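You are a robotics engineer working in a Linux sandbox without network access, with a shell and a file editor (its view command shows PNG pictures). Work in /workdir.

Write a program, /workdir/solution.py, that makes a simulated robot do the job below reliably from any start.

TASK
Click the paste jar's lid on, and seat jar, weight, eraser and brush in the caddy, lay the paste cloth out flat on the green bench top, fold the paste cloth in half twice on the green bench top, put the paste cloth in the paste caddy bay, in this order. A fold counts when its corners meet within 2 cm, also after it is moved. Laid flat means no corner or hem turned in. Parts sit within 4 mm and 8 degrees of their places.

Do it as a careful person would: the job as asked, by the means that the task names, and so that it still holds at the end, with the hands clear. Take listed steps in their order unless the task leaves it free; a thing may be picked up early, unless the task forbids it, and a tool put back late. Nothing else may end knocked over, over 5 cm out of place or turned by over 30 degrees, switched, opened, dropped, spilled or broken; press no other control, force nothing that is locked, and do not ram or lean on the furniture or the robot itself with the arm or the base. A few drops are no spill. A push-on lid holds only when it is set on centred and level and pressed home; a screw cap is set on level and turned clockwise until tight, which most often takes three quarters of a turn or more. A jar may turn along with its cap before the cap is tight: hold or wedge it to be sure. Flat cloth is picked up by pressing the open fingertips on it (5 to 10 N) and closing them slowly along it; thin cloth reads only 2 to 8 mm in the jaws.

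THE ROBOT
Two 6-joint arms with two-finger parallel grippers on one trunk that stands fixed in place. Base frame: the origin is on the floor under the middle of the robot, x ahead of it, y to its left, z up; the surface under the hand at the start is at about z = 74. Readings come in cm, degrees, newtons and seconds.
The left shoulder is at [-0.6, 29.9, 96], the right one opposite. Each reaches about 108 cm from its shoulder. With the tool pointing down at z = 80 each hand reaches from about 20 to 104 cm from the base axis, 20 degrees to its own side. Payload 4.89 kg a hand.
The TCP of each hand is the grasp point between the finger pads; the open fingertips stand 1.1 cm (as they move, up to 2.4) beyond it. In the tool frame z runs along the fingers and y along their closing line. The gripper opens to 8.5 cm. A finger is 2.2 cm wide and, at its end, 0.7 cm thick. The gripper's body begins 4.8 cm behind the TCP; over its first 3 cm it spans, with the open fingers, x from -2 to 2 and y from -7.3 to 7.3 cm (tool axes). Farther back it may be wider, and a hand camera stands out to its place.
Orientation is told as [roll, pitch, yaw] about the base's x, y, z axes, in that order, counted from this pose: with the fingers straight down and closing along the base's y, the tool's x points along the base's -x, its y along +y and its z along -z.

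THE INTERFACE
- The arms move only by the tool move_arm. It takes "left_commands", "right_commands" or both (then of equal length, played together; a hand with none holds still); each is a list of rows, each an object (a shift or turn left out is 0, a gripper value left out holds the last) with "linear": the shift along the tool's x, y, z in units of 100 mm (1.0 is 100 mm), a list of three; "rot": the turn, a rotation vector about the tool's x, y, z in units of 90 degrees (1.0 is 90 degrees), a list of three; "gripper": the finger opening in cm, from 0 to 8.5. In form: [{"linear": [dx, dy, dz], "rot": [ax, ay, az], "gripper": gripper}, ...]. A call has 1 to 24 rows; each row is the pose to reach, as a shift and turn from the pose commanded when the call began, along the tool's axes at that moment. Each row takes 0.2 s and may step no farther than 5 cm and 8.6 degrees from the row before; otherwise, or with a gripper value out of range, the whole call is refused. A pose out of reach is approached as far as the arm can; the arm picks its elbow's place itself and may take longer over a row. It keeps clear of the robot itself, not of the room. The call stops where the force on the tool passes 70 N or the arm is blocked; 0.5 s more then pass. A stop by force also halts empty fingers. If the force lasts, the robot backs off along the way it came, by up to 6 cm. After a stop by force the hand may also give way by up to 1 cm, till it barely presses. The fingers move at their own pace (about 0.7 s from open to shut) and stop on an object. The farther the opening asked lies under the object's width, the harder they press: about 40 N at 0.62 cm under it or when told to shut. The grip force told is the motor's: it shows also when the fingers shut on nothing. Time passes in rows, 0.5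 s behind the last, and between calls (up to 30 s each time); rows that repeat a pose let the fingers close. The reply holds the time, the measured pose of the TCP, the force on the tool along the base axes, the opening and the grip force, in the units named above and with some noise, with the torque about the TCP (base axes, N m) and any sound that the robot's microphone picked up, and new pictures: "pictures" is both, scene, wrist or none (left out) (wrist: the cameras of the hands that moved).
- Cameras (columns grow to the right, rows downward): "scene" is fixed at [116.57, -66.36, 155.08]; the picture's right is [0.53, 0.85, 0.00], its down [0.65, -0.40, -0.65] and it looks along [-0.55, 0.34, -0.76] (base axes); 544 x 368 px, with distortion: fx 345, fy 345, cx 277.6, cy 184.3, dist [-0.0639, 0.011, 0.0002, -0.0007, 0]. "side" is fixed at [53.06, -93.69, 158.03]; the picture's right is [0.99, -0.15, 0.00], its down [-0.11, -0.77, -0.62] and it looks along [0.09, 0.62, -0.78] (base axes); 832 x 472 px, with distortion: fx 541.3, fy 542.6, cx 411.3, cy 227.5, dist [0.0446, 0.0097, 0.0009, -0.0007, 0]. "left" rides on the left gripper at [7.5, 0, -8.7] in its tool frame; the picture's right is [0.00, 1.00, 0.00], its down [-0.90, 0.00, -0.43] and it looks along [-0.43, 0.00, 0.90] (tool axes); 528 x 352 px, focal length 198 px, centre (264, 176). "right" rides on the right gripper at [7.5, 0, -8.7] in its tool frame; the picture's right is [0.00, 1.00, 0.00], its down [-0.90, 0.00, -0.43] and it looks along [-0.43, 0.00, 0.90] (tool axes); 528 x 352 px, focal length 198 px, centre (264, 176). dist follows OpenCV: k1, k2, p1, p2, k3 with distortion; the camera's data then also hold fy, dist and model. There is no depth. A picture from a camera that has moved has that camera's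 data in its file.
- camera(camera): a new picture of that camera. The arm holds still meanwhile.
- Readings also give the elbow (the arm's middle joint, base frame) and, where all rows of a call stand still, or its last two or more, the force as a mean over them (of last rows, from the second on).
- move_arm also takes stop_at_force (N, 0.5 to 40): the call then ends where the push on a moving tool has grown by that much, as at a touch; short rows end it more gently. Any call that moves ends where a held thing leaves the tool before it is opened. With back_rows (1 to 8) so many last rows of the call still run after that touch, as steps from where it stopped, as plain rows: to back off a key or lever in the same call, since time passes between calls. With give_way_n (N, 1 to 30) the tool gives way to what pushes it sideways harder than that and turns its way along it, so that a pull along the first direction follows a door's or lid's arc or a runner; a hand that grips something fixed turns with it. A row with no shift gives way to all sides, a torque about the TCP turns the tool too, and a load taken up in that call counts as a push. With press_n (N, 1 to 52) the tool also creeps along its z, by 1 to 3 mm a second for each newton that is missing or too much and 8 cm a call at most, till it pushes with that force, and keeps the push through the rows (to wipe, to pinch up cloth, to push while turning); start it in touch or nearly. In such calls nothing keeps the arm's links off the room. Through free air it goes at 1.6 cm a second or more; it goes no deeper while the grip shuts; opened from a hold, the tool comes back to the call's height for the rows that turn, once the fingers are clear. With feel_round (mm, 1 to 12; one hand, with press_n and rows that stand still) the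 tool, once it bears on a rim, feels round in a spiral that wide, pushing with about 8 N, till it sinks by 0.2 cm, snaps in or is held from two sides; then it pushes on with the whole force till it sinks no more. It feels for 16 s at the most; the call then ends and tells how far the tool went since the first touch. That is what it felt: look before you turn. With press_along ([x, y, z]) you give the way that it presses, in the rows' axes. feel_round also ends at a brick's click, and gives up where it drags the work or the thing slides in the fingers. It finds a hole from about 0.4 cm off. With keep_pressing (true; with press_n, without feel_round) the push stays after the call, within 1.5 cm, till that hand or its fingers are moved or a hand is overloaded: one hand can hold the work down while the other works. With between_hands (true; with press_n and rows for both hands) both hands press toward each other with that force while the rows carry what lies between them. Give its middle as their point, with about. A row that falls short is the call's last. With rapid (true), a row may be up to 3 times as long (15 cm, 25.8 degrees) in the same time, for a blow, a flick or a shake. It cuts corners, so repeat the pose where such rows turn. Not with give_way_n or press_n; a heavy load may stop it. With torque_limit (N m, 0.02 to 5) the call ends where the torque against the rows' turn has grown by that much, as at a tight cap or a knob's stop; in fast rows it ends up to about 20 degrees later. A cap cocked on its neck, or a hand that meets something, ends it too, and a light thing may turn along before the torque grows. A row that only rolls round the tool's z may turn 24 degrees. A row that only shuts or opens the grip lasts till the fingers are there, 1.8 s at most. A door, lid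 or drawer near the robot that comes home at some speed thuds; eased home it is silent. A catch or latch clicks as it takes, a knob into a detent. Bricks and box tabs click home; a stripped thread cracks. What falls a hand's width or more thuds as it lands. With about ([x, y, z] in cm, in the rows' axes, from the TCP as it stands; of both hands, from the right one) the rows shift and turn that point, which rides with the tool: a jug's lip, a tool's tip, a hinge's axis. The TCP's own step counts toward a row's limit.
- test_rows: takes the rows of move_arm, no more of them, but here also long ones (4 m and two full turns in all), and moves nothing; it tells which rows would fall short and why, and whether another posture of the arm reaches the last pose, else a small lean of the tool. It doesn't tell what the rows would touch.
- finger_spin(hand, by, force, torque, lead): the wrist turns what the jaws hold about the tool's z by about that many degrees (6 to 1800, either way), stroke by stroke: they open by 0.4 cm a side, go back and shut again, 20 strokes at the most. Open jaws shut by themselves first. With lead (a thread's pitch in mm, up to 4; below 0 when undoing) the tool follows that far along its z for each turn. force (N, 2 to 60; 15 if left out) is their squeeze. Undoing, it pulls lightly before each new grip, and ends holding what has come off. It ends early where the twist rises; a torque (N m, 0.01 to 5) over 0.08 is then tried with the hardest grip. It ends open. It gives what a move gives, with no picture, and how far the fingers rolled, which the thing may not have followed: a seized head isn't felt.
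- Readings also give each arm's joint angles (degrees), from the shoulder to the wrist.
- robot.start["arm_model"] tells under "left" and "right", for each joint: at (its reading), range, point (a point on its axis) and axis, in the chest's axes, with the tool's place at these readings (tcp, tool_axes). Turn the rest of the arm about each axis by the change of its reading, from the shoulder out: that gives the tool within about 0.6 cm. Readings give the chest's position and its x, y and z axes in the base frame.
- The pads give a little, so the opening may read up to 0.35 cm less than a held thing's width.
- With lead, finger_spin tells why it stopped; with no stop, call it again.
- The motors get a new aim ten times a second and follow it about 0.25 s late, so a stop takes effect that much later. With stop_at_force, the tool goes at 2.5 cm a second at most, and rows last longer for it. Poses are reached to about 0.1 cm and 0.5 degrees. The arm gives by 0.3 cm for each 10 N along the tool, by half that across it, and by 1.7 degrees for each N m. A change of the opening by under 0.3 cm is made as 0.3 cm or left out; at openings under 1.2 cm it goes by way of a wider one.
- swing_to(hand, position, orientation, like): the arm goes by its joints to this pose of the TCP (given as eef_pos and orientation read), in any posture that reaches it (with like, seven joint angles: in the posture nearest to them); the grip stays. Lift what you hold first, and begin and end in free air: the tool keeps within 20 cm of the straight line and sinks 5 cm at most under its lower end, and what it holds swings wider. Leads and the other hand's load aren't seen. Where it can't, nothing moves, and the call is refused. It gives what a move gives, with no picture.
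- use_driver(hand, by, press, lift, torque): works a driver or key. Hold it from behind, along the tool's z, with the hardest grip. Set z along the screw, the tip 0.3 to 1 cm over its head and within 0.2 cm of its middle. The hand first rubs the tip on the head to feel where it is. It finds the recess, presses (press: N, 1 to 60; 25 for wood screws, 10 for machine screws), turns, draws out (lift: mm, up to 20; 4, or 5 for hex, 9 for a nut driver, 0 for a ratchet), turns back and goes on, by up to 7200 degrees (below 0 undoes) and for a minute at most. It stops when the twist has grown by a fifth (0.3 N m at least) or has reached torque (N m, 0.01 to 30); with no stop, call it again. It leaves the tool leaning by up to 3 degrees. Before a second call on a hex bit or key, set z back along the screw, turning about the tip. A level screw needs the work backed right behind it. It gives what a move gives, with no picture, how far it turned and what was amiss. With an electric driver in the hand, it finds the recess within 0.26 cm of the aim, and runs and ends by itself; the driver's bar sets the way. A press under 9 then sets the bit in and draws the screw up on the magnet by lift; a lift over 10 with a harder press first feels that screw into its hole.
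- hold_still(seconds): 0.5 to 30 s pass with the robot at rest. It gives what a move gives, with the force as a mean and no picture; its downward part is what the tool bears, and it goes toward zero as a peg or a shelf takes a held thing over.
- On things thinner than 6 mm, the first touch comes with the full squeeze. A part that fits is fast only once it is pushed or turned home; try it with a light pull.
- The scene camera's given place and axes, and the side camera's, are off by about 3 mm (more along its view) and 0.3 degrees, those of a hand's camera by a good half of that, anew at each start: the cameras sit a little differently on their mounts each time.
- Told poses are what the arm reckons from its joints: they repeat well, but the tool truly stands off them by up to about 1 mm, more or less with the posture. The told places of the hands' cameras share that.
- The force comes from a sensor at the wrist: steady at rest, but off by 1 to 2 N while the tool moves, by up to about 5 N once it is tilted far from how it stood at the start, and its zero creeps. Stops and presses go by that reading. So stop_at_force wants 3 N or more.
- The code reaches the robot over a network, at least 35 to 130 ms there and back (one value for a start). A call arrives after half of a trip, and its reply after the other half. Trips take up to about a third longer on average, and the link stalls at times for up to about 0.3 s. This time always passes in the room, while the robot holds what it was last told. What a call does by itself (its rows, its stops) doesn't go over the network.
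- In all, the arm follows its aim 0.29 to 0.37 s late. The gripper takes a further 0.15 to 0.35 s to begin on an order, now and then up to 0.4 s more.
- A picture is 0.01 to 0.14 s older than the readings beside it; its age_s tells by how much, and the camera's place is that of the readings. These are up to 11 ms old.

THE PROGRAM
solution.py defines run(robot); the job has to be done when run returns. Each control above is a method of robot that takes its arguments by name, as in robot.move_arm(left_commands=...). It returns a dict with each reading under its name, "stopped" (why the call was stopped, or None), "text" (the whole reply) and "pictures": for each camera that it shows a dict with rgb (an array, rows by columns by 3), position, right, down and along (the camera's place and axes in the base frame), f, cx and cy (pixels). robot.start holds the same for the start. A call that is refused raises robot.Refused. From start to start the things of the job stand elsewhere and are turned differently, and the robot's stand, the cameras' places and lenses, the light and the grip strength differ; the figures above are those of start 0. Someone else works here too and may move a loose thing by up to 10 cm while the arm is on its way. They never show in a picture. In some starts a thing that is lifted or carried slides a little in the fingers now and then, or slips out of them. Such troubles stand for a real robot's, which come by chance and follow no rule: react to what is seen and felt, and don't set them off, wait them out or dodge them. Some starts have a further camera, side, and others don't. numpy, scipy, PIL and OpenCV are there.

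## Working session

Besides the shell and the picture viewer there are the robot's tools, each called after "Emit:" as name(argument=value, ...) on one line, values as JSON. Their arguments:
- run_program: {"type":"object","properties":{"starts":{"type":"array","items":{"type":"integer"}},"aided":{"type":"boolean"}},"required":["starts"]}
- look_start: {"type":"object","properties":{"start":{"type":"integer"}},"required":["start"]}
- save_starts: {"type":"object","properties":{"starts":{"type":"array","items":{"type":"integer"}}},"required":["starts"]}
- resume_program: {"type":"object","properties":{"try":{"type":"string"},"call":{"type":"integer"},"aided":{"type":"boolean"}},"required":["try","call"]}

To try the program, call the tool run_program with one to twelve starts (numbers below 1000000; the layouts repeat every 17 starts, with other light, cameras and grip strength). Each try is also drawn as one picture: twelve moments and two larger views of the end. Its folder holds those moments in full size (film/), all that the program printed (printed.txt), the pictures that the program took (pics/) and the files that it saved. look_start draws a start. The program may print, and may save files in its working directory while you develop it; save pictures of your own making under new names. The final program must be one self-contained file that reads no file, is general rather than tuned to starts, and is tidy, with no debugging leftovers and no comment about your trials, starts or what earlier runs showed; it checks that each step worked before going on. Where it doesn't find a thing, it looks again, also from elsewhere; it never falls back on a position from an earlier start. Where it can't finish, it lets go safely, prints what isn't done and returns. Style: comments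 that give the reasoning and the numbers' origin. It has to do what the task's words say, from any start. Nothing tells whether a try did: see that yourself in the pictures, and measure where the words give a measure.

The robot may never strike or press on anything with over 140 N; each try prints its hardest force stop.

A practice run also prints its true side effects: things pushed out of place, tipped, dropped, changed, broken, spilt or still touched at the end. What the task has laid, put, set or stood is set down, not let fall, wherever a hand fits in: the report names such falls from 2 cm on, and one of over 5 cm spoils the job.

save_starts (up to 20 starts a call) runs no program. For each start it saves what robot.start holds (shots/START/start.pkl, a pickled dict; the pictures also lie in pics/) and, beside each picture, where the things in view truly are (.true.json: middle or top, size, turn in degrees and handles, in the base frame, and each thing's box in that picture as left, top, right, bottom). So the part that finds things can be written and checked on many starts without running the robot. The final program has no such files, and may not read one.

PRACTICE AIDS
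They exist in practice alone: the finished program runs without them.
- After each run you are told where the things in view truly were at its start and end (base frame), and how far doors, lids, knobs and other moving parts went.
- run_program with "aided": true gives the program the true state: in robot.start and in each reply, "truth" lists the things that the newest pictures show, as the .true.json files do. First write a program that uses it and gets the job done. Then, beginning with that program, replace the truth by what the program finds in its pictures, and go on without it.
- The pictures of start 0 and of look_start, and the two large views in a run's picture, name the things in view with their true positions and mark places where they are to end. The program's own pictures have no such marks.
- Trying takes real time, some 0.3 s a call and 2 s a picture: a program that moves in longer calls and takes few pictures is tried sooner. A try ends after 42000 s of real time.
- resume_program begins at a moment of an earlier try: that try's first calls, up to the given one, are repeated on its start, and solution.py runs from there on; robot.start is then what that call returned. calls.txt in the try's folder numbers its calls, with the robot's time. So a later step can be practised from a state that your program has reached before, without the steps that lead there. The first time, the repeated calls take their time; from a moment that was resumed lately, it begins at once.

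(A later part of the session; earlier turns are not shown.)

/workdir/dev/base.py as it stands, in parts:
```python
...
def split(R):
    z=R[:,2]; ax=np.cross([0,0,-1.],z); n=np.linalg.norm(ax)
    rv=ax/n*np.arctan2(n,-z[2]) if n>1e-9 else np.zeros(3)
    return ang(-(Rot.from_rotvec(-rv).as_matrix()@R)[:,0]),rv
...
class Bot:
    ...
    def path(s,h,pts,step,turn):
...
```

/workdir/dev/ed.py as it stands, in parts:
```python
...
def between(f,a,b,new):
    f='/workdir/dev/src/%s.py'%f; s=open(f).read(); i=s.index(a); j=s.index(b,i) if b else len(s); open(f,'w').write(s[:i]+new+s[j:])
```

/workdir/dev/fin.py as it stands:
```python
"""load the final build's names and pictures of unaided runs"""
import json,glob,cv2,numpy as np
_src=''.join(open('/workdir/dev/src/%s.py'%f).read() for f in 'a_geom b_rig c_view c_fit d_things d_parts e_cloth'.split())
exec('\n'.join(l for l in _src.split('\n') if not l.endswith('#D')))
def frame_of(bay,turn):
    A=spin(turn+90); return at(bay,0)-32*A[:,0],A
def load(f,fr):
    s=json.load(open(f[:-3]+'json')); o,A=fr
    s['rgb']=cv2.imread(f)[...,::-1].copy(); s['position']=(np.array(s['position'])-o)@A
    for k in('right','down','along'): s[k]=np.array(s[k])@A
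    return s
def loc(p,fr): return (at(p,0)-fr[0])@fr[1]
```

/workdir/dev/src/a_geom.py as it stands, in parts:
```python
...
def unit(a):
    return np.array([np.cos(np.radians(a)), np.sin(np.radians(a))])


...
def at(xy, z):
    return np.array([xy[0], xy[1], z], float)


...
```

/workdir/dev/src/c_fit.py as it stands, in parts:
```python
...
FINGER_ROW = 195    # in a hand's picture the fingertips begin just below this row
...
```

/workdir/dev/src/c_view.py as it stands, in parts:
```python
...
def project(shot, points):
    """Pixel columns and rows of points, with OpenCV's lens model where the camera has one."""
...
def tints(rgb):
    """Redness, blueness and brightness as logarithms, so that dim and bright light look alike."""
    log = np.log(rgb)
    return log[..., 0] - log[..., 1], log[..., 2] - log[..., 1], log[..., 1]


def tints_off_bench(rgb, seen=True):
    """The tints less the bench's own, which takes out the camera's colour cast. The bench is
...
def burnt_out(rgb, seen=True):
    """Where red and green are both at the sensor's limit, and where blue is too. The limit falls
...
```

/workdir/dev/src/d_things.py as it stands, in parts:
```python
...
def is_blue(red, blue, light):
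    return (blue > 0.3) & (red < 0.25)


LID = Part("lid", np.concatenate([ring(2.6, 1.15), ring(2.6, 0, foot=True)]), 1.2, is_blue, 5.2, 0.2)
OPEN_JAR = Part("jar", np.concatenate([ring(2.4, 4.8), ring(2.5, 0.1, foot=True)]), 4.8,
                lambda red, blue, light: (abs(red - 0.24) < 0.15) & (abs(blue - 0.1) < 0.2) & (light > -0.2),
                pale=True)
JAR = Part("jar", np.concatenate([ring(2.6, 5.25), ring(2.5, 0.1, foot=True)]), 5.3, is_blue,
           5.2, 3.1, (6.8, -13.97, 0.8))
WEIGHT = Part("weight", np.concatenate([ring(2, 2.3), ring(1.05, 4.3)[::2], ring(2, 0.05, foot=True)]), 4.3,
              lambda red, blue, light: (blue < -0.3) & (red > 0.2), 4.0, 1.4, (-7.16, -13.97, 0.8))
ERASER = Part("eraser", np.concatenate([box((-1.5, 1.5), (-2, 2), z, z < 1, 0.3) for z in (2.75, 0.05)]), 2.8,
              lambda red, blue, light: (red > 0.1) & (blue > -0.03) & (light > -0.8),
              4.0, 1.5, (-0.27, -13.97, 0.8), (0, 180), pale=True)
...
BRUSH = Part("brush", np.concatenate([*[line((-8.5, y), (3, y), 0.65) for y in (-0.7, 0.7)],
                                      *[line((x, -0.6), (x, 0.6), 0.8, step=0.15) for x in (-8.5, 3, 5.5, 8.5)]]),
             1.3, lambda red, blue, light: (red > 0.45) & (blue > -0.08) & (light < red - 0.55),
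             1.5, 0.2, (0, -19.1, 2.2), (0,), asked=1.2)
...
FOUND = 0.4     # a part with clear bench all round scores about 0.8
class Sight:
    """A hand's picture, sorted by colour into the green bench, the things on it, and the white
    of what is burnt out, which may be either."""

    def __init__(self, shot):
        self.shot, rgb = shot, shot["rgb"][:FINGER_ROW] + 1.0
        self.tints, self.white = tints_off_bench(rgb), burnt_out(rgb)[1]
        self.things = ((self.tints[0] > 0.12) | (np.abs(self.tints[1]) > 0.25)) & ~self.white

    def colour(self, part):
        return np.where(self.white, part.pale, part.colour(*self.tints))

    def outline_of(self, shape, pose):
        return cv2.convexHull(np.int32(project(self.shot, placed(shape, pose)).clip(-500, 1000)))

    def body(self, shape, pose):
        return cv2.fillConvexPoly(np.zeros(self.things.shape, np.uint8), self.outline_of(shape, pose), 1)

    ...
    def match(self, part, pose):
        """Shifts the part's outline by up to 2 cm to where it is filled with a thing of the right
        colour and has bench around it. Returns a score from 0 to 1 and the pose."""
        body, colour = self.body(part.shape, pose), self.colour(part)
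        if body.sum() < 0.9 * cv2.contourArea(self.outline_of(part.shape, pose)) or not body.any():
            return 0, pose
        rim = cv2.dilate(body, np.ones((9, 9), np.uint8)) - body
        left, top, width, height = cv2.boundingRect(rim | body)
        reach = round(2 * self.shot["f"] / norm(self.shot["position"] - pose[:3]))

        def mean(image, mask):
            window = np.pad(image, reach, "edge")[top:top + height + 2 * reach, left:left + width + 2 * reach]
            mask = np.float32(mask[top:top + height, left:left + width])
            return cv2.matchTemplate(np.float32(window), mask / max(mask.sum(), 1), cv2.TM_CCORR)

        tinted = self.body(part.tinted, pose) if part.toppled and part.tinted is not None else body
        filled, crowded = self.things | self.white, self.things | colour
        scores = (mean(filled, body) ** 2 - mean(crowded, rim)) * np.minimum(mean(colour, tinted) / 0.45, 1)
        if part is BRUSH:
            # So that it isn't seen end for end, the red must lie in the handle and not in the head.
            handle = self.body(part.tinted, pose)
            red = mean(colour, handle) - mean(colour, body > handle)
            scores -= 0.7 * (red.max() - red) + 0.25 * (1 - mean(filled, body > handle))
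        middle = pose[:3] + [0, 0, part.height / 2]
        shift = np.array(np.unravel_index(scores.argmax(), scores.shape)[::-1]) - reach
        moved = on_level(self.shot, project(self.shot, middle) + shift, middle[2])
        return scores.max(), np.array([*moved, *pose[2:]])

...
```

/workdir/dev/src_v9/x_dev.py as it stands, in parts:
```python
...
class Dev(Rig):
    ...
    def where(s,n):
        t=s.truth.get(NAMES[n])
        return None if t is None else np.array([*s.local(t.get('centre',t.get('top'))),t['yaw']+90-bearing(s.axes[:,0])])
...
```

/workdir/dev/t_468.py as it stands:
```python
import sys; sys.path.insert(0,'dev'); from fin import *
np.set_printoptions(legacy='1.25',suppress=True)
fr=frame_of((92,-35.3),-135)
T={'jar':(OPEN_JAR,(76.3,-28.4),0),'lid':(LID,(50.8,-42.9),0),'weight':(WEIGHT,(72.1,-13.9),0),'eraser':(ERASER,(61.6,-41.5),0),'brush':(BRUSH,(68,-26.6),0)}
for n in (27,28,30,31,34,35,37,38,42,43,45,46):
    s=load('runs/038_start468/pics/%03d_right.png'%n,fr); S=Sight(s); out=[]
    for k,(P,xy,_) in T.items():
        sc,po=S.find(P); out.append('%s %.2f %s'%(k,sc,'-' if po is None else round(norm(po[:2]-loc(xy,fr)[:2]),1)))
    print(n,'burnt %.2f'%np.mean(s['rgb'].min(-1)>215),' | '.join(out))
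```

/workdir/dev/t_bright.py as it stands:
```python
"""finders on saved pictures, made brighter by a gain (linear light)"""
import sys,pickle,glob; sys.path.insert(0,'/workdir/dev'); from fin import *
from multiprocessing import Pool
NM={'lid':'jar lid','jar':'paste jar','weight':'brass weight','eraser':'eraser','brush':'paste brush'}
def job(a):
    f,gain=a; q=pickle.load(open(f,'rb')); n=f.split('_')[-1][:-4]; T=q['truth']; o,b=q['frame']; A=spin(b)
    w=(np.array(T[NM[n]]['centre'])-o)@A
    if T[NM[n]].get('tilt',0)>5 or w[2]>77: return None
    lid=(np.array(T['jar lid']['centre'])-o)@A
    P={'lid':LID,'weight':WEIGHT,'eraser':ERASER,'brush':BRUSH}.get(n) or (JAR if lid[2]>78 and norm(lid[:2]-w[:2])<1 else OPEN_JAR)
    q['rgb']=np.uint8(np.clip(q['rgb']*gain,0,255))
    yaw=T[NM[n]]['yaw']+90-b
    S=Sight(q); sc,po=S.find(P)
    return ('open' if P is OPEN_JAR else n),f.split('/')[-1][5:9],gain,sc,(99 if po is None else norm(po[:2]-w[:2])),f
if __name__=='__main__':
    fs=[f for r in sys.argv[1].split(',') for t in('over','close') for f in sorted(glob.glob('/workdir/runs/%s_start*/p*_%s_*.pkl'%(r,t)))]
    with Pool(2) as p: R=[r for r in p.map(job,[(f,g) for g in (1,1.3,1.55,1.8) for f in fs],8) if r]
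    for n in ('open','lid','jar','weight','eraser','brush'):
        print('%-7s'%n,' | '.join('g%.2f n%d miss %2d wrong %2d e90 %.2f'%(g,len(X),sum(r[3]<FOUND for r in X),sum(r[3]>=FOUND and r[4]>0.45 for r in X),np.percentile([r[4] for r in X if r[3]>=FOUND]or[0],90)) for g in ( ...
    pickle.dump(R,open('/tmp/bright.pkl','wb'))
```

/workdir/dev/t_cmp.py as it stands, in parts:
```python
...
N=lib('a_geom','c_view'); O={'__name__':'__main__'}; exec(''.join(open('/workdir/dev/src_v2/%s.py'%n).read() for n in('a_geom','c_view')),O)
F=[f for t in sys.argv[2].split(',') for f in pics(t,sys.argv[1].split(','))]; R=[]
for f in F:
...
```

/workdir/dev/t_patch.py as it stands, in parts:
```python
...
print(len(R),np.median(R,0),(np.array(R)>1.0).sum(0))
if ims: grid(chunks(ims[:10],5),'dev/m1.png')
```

```bash
cd /workdir && python3 - <<'E'
import sys; sys.path.insert(0,'dev'); from ed import *
sub('d_things',[
("""        self.tints, self.white = tints_off_bench(rgb), burnt_out(rgb)[1]
        self.things = ((self.tints[0] > 0.12) | (np.abs(self.tints[1]) > 0.25)) & ~self.white
""","""        self.tints, self.white = tints_off_bench(rgb), burnt_out(rgb)[0]
        green = ndimage.gaussian_filter(rgb[..., 1], 0.8)
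        self.true = ~self.white & (green < 0.98 * max(np.percentile(green, 99.5), 230))
        self.things = ((self.tints[0] > 0.12) | (np.abs(self.tints[1]) > 0.25)) & self.true
"""),
("return np.where(self.white, part.pale, part.colour(*self.tints))","return part.colour(*self.tints) & self.true | self.white & part.pale"),
("filled, crowded = self.things | self.white, self.things | colour","filled, crowded = self.things + 0.9 * self.white, self.things + (1 if part.pale else 0.25) * self.white"),
])
s=open('dev/t_bright.py').read()
s=s.replace("q['rgb']=np.uint8(np.clip(q['rgb']*gain,0,255))","k=1 if gain==1 else gain/np.median(q['rgb'][95:175,200:328,1]); q['rgb']=np.uint8(np.clip(q['rgb']*k,0,255))")
s=s.replace("(1,1.3,1.55,1.8)","(1,225,245,265)").replace("g%.2f","g%d")
s=s.replace("for t in('over','close')","for t in sys.argv[2].split(',')")
s=s.replace("    yaw=T","    u=project(q,[w+[a,c,0] for a in(-3,3) for c in(-3,3)] if n!='brush' else [w+at(s*9.5*unit(T[NM[n]]['yaw']+90-b),0) for s in(-1,1)]+[w+at(s*9.5*unit(T[NM[n]]['yaw']-b),0) for s in(-1,1)][:0])\n    if u.min()<0 or u[:,0].max()>528 or u[:,1].max()>195: return None\n    yaw=T")
open('dev/t_bright.py','w').write(s)
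E
OMP_NUM_THREADS=1 python3 dev/t_bright.py 034,036 over,close; python3 dev/t_468.py
mkdir -p /tmp/old && sed 's#/workdir/dev/src/#/workdir/dev/src_v10/#' dev/fin.py > /tmp/old/fin.py && sed "s#'/workdir/dev')#'/tmp/old')#" dev/t_bright.py > /tmp/old/t_bright.py && echo OLD && OMP_NUM_THREADS=1 python3 /tmp/old/t_bright.py 034,036 over,close
```

```text
open    g1 n49 miss  0 wrong  0 e90 0.29 | g225 n49 miss  1 wrong  0 e90 0.25 | g245 n49 miss  1 wrong  0 e90 0.23 | g265 n49 miss  3 wrong  0 e90 0.23
lid     g1 n50 miss  0 wrong  0 e90 0.15 | g225 n50 miss  1 wrong  0 e90 0.21 | g245 n50 miss  5 wrong  1 e90 0.24 | g265 n50 miss 11 wrong  0 e90 0.24
jar     g1 n48 miss  0 wrong  0 e90 0.20 | g225 n48 miss 11 wrong  0 e90 0.21 | g245 n48 miss 18 wrong  0 e90 0.24 | g265 n48 miss 28 wrong  1 e90 0.27
weight  g1 n60 miss  0 wrong  0 e90 0.14 | g225 n60 miss  0 wrong  0 e90 0.16 | g245 n60 miss  0 wrong  0 e90 0.15 | g265 n60 miss  0 wrong  0 e90 0.17
eraser  g1 n62 miss  0 wrong  2 e90 0.18 | g225 n62 miss  0 wrong  1 e90 0.20 | g245 n62 miss  0 wrong  5 e90 0.29 | g265 n62 miss  8 wrong  3 e90 0.32
brush   g1 n57 miss  6 wrong  0 e90 0.21 | g225 n57 miss  6 wrong  1 e90 0.20 | g245 n57 miss  6 wrong  1 e90 0.22 | g265 n57 miss 11 wrong  1 e90 0.21
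27 burnt 0.26 jar 0.53 0.4 | lid 0.90 0.4 | weight 0.77 0.2 | eraser 0.70 0.3 | brush 0.57 0.2
28 burnt 0.17 jar 0.54 0.4 | lid 0.92 0.4 | weight 0.79 0.2 | eraser 0.72 0.3 | brush 0.71 0.2
30 burnt 0.41 jar 0.20 14.6 | lid 0.29 0.7 | weight 0.49 46.1 | eraser 0.33 10.7 | brush 0.69 0.4
31 burnt 0.32 jar 0.60 0.3 | lid 0.80 0.4 | weight 0.52 45.3 | eraser 0.43 19.5 | brush 0.66 0.4
34 burnt 0.15 jar 0.58 0.5 | lid 0.00 - | weight 0.65 0.4 | eraser 0.76 0.4 | brush 0.71 0.4
35 burnt 0.20 jar 0.59 0.5 | lid 0.00 - | weight 0.63 0.3 | eraser 0.76 0.5 | brush 0.63 0.5
37 burnt 0.20 jar 0.23 35.3 | lid 0.79 0.6 | weight 0.51 43.8 | eraser 0.39 48.2 | brush 0.29 5.8
38 burnt 0.17 jar 0.37 19.8 | lid 0.83 0.5 | weight 0.40 43.9 | eraser 0.67 0.4 | brush 0.11 5.7
42 burnt 0.22 jar 0.59 0.3 | lid 0.00 1.9 | weight 0.81 0.1 | eraser 0.71 0.2 | brush 0.45 0.1
43 burnt 0.25 jar 0.60 0.2 | lid 0.00 2.0 | weight 0.76 0.1 | eraser 0.67 0.2 | brush 0.44 5.5
45 burnt 0.19 jar 0.31 20.4 | lid 0.89 0.2 | weight 0.43 48.3 | eraser 0.75 0.2 | brush 0.00 4.7
46 burnt 0.28 jar 0.22 24.8 | lid 0.71 0.2 | weight 0.42 43.8 | eraser 0.32 10.9 | brush 0.00 4.8
OLD
open    g1 n49 miss  0 wrong  0 e90 0.29 | g225 n49 miss  6 wrong  0 e90 0.23 | g245 n49 miss  8 wrong  0 e90 0.23 | g265 n49 miss 11 wrong  0 e90 0.23
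lid     g1 n50 miss  0 wrong  0 e90 0.15 | g225 n50 miss  1 wrong  0 e90 0.21 | g245 n50 miss  6 wrong  0 e90 0.23 | g265 n50 miss 11 wrong  0 e90 0.24
jar     g1 n48 miss  0 wrong  0 e90 0.20 | g225 n48 miss 11 wrong  0 e90 0.21 | g245 n48 miss 18 wrong  0 e90 0.24 | g265 n48 miss 28 wrong  1 e90 0.27
weight  g1 n60 miss  0 wrong  0 e90 0.15 | g225 n60 miss  0 wrong  0 e90 0.16 | g245 n60 miss  0 wrong  0 e90 0.16 | g265 n60 miss  0 wrong  0 e90 0.16
eraser  g1 n62 miss  0 wrong  0 e90 0.16 | g225 n62 miss  6 wrong  2 e90 0.21 | g245 n62 miss 16 wrong  1 e90 0.27 | g265 n62 miss 26 wrong  0 e90 0.31
brush   g1 n57 miss  5 wrong  0 e90 0.21 | g225 n57 miss 10 wrong  0 e90 0.17 | g245 n57 miss 13 wrong  2 e90 0.21 | g265 n57 miss 21 wrong  0 e90 0.20
```

```bash
cd /workdir && OMP_NUM_THREADS=1 python3 dev/t_bright.py 034,036 over,close >/dev/null; cat > dev/t_bshow.py <<'E'
import sys,pickle; sys.path.insert(0,'dev'); from fin import *
R=pickle.load(open('/tmp/bright.pkl','rb')); T=[]
want=[w.split(':') for w in sys.argv[1:]]
for n,g,c in want:
    B=[r for r in R if r[0]==n and r[2]==int(g) and (r[3]<FOUND or r[4]>0.45)]
    for r in B[::max(1,len(B)//int(c))][:int(c)]:
        q=pickle.load(open(r[5],'rb')); k=1 if r[2]==1 else r[2]/np.median(q['rgb'][95:175,200:328,1]); q['rgb']=np.uint8(np.clip(q['rgb']*k,0,255))
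        S=Sight(q); P={'lid':LID,'weight':WEIGHT,'eraser':ERASER,'brush':BRUSH,'jar':JAR,'open':OPEN_JAR}[n]
        m=np.uint8(np.dstack([S.things*200,S.white*200,S.colour(P)*255]))
        im=np.hstack([q['rgb'][:195,134:394],m[:,134:394]]).copy(); cv2.putText(im,'%s %s %d %.2f %.1f'%(r[5].split('/')[-2][-3:],n,r[2],r[3],r[4]),(3,14),0,0.5,(255,0,255),1); T.append(im)
if len(T)%2: T.append(T[-1]*0)
cv2.imwrite('dev/m1.png',np.vstack([np.hstack(T[k:k+2]) for k in range(0,len(T),2)])[...,::-1])
E
python3 dev/t_bshow.py eraser:1:2 jar:225:3 lid:245:2 brush:1:3 eraser:245:2
```

```text
(no output)
```

View /workdir/dev/m1.png

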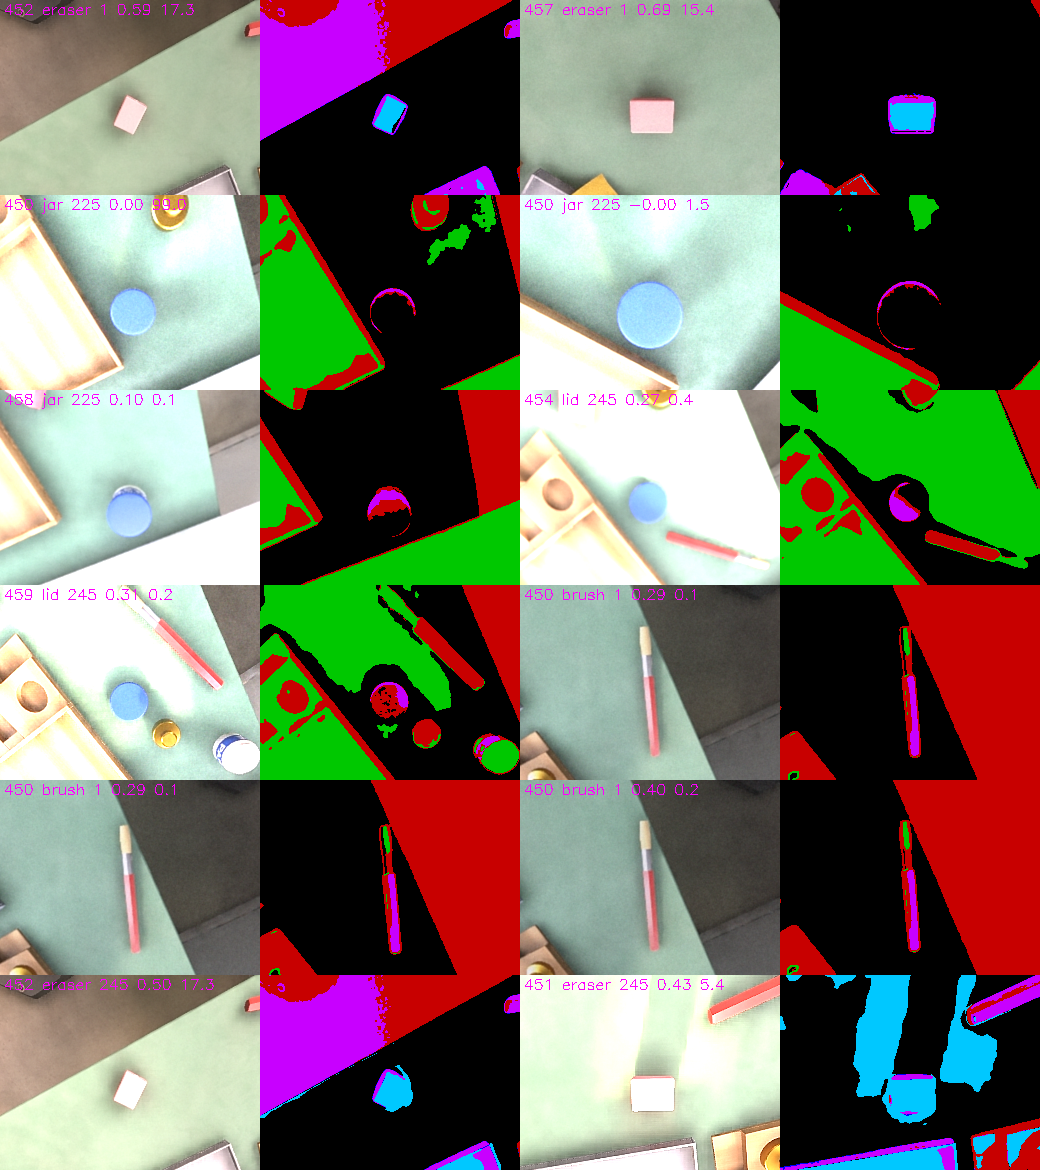

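```bash
cd /workdir && cp dev/src_v10/c_view.py dev/src/c_view.py && python3 - <<'E'
import sys; sys.path.insert(0,'dev'); from ed import *
between('d_things','''    """A hand's picture, sorted by colour''','''    def outline_of''','''    """A hand's picture, sorted by colour into the green bench and the things on it. In glare,
    where green is at the sensor's limit, the bench loses its tint; where red is too, it can't
    be told from a pale thing."""

    def __init__(self, shot):
        self.shot, rgb = shot, shot["rgb"][:FINGER_ROW] + 1.0
        red, green, _ = np.moveaxis(ndimage.gaussian_filter(rgb, (0.8, 0.8, 0)), -1, 0)
        self.glare, self.white = green > 250, np.minimum(red, green) > 250
        self.tints = tints_off_bench(rgb)
        self.things = ((self.tints[0] > 0.12) | (np.abs(self.tints[1]) > 0.25)) & ~self.glare

    def colour(self, part):
        return np.where(self.glare, self.white & part.pale, part.colour(*self.tints))

''')
sub('d_things',[
("""        tinted = self.body(part.tinted, pose) if part.toppled and part.tinted is not None else body
        filled, crowded = self.things + 0.9 * self.white, self.things + (1 if part.pale else 0.25) * self.white
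""","""        tinted = body if part.tinted is None else self.body(part.tinted, pose)
        filled = np.maximum(self.things | colour, 0.9 * self.white)
        crowded = self.things + (1 if part.pale else 0.25) * self.white
"""),
("""            handle = self.body(part.tinted, pose)
            red = mean(colour, handle) - mean(colour, body > handle)
            scores -= 0.7 * (red.max() - red) + 0.25 * (1 - mean(filled, body > handle))
""","""            red = mean(colour, tinted) - mean(colour, body > tinted)
            scores -= 0.7 * (red.max() - red) + 0.25 * (1 - mean(filled, body > tinted))
"""),
("    return (blue > 0.3) & (red < 0.25)","    \"\"\"Where blue is at the sensor's limit, the lack of red has to tell.\"\"\"\n    return (blue > 0.3 + np.clip(red, -0.15, 0)) & (red < 0.25)"),
])
E
grep -n -A22 '^class Sight' dev/src/d_things.py | head -30; OMP_NUM_THREADS=1 python3 dev/t_bright.py 034,036 over,close; python3 dev/t_468.py
```

```text
121:class Sight:
122-    """A hand's picture, sorted by colour into the green bench and the things on it. In glare,
123-    where green is at the sensor's limit, the bench loses its tint; where red is too, it can't
124-    be told from a pale thing."""
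125-
126-    def __init__(self, shot):
127-        self.shot, rgb = shot, shot["rgb"][:FINGER_ROW] + 1.0
128-        red, green, _ = np.moveaxis(ndimage.gaussian_filter(rgb, (0.8, 0.8, 0)), -1, 0)
129-        self.glare, self.white = green > 250, np.minimum(red, green) > 250
130-        self.tints = tints_off_bench(rgb)
131-        self.things = ((self.tints[0] > 0.12) | (np.abs(self.tints[1]) > 0.25)) & ~self.glare
132-
133-    def colour(self, part):
134-        return np.where(self.glare, self.white & part.pale, part.colour(*self.tints))
135-
136-    def outline_of(self, shape, pose):
137-        return cv2.convexHull(np.int32(project(self.shot, placed(shape, pose)).clip(-500, 1000)))
138-
139-    def body(self, shape, pose):
140-        return cv2.fillConvexPoly(np.zeros(self.things.shape, np.uint8), self.outline_of(shape, pose), 1)
141-
142-    def shows(self, part, pose):
143-        """Whether the part's colour fills a good share of its outline at this pose."""
open    g1 n49 miss  0 wrong  0 e90 0.29 | g225 n49 miss  1 wrong  0 e90 0.25 | g245 n49 miss  1 wrong  0 e90 0.23 | g265 n49 miss  4 wrong  0 e90 0.23
lid     g1 n50 miss  0 wrong  0 e90 0.15 | g225 n50 miss  0 wrong  0 e90 0.21 | g245 n50 miss  1 wrong  0 e90 0.25 | g265 n50 miss  2 wrong  1 e90 0.25
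jar     g1 n48 miss  0 wrong  0 e90 0.20 | g225 n48 miss  3 wrong  1 e90 0.23 | g245 n48 miss 10 wrong  0 e90 0.24 | g265 n48 miss 18 wrong  1 e90 0.27
weight  g1 n60 miss  0 wrong  0 e90 0.15 | g225 n60 miss  0 wrong  0 e90 0.16 | g245 n60 miss  0 wrong  0 e90 0.16 | g265 n60 miss  0 wrong  0 e90 0.16
eraser  g1 n62 miss  0 wrong  0 e90 0.18 | g225 n62 miss  0 wrong  0 e90 0.19 | g245 n62 miss  2 wrong  0 e90 0.26 | g265 n62 miss  8 wrong  1 e90 0.31
brush   g1 n57 miss  0 wrong  0 e90 0.21 | g225 n57 miss  0 wrong  2 e90 0.20 | g245 n57 miss  0 wrong  3 e90 0.25 | g265 n57 miss  2 wrong 12 e90 5.35
27 burnt 0.26 jar 0.68 0.4 | lid 0.91 0.4 | weight 0.77 0.2 | eraser 0.81 0.3 | brush 0.62 0.2
28 burnt 0.17 jar 0.70 0.4 | lid 0.93 0.4 | weight 0.79 0.2 | eraser 0.84 0.3 | brush 0.66 0.2
30 burnt 0.41 jar 0.30 14.6 | lid 0.71 0.5 | weight 0.42 0.2 | eraser 0.40 10.8 | brush 0.61 0.4
31 burnt 0.32 jar 0.69 0.3 | lid 0.81 0.4 | weight 0.48 0.2 | eraser 0.56 19.5 | brush 0.62 0.4
34 burnt 0.15 jar 0.76 0.5 | lid 0.00 - | weight 0.63 0.4 | eraser 0.91 0.4 | brush 0.64 0.4
35 burnt 0.20 jar 0.73 0.5 | lid 0.00 - | weight 0.64 0.3 | eraser 0.88 0.5 | brush 0.63 0.5
37 burnt 0.20 jar 0.21 28.3 | lid 0.78 0.6 | weight 0.37 44.2 | eraser 0.41 48.2 | brush 0.37 5.8
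38 burnt 0.17 jar 0.31 21.1 | lid 0.84 0.5 | weight 0.28 44.4 | eraser 0.89 0.4 | brush 0.08 6.0
42 burnt 0.22 jar 0.72 0.3 | lid 0.00 2.0 | weight 0.78 0.1 | eraser 0.86 0.2 | brush 0.59 0.1
43 burnt 0.25 jar 0.74 0.2 | lid 0.00 2.0 | weight 0.75 0.1 | eraser 0.67 20.1 | brush 0.62 5.5
45 burnt 0.19 jar 0.35 20.0 | lid 0.91 0.2 | weight 0.28 48.3 | eraser 0.88 0.2 | brush 0.00 4.7
46 burnt 0.28 jar 0.25 24.9 | lid 0.78 0.2 | weight 0.23 44.0 | eraser 0.42 11.2 | brush 0.00 4.8
```

```bash
cd /workdir && ls dev/src && wc -l dev/src/*.py solution.py && cat mk.sh
```

```text
a_geom.py
b_rig.py
c_fit.py
c_view.py
d_parts.py
d_things.py
e_cloth.py
f_run.py
x_dev.py
    79 dev/src/a_geom.py
   261 dev/src/b_rig.py
   145 dev/src/c_fit.py
   125 dev/src/c_view.py
   355 dev/src/d_parts.py
   215 dev/src/d_things.py
   559 dev/src/e_cloth.py
   104 dev/src/f_run.py
    55 dev/src/x_dev.py
  1772 solution.py
  3670 total
#!/bin/bash
# ./mk.sh -> dev build with logging; ./mk.sh final -> clean build
cd /workdir/dev/src
if [ "$1" = final ]; then cat a_geom.py b_rig.py c_view.py c_fit.py d_things.py d_parts.py e_cloth.py f_run.py | grep -v '#D$' > /workdir/solution.py
else cat a_geom.py b_rig.py c_view.py c_fit.py d_things.py d_parts.py e_cloth.py x_dev.py f_run.py "$@" > /workdir/solution.py; fi
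cd /workdir; python3 -m py_compile solution.py; python3 -m pyflakes solution.py 2>/dev/null | head
```

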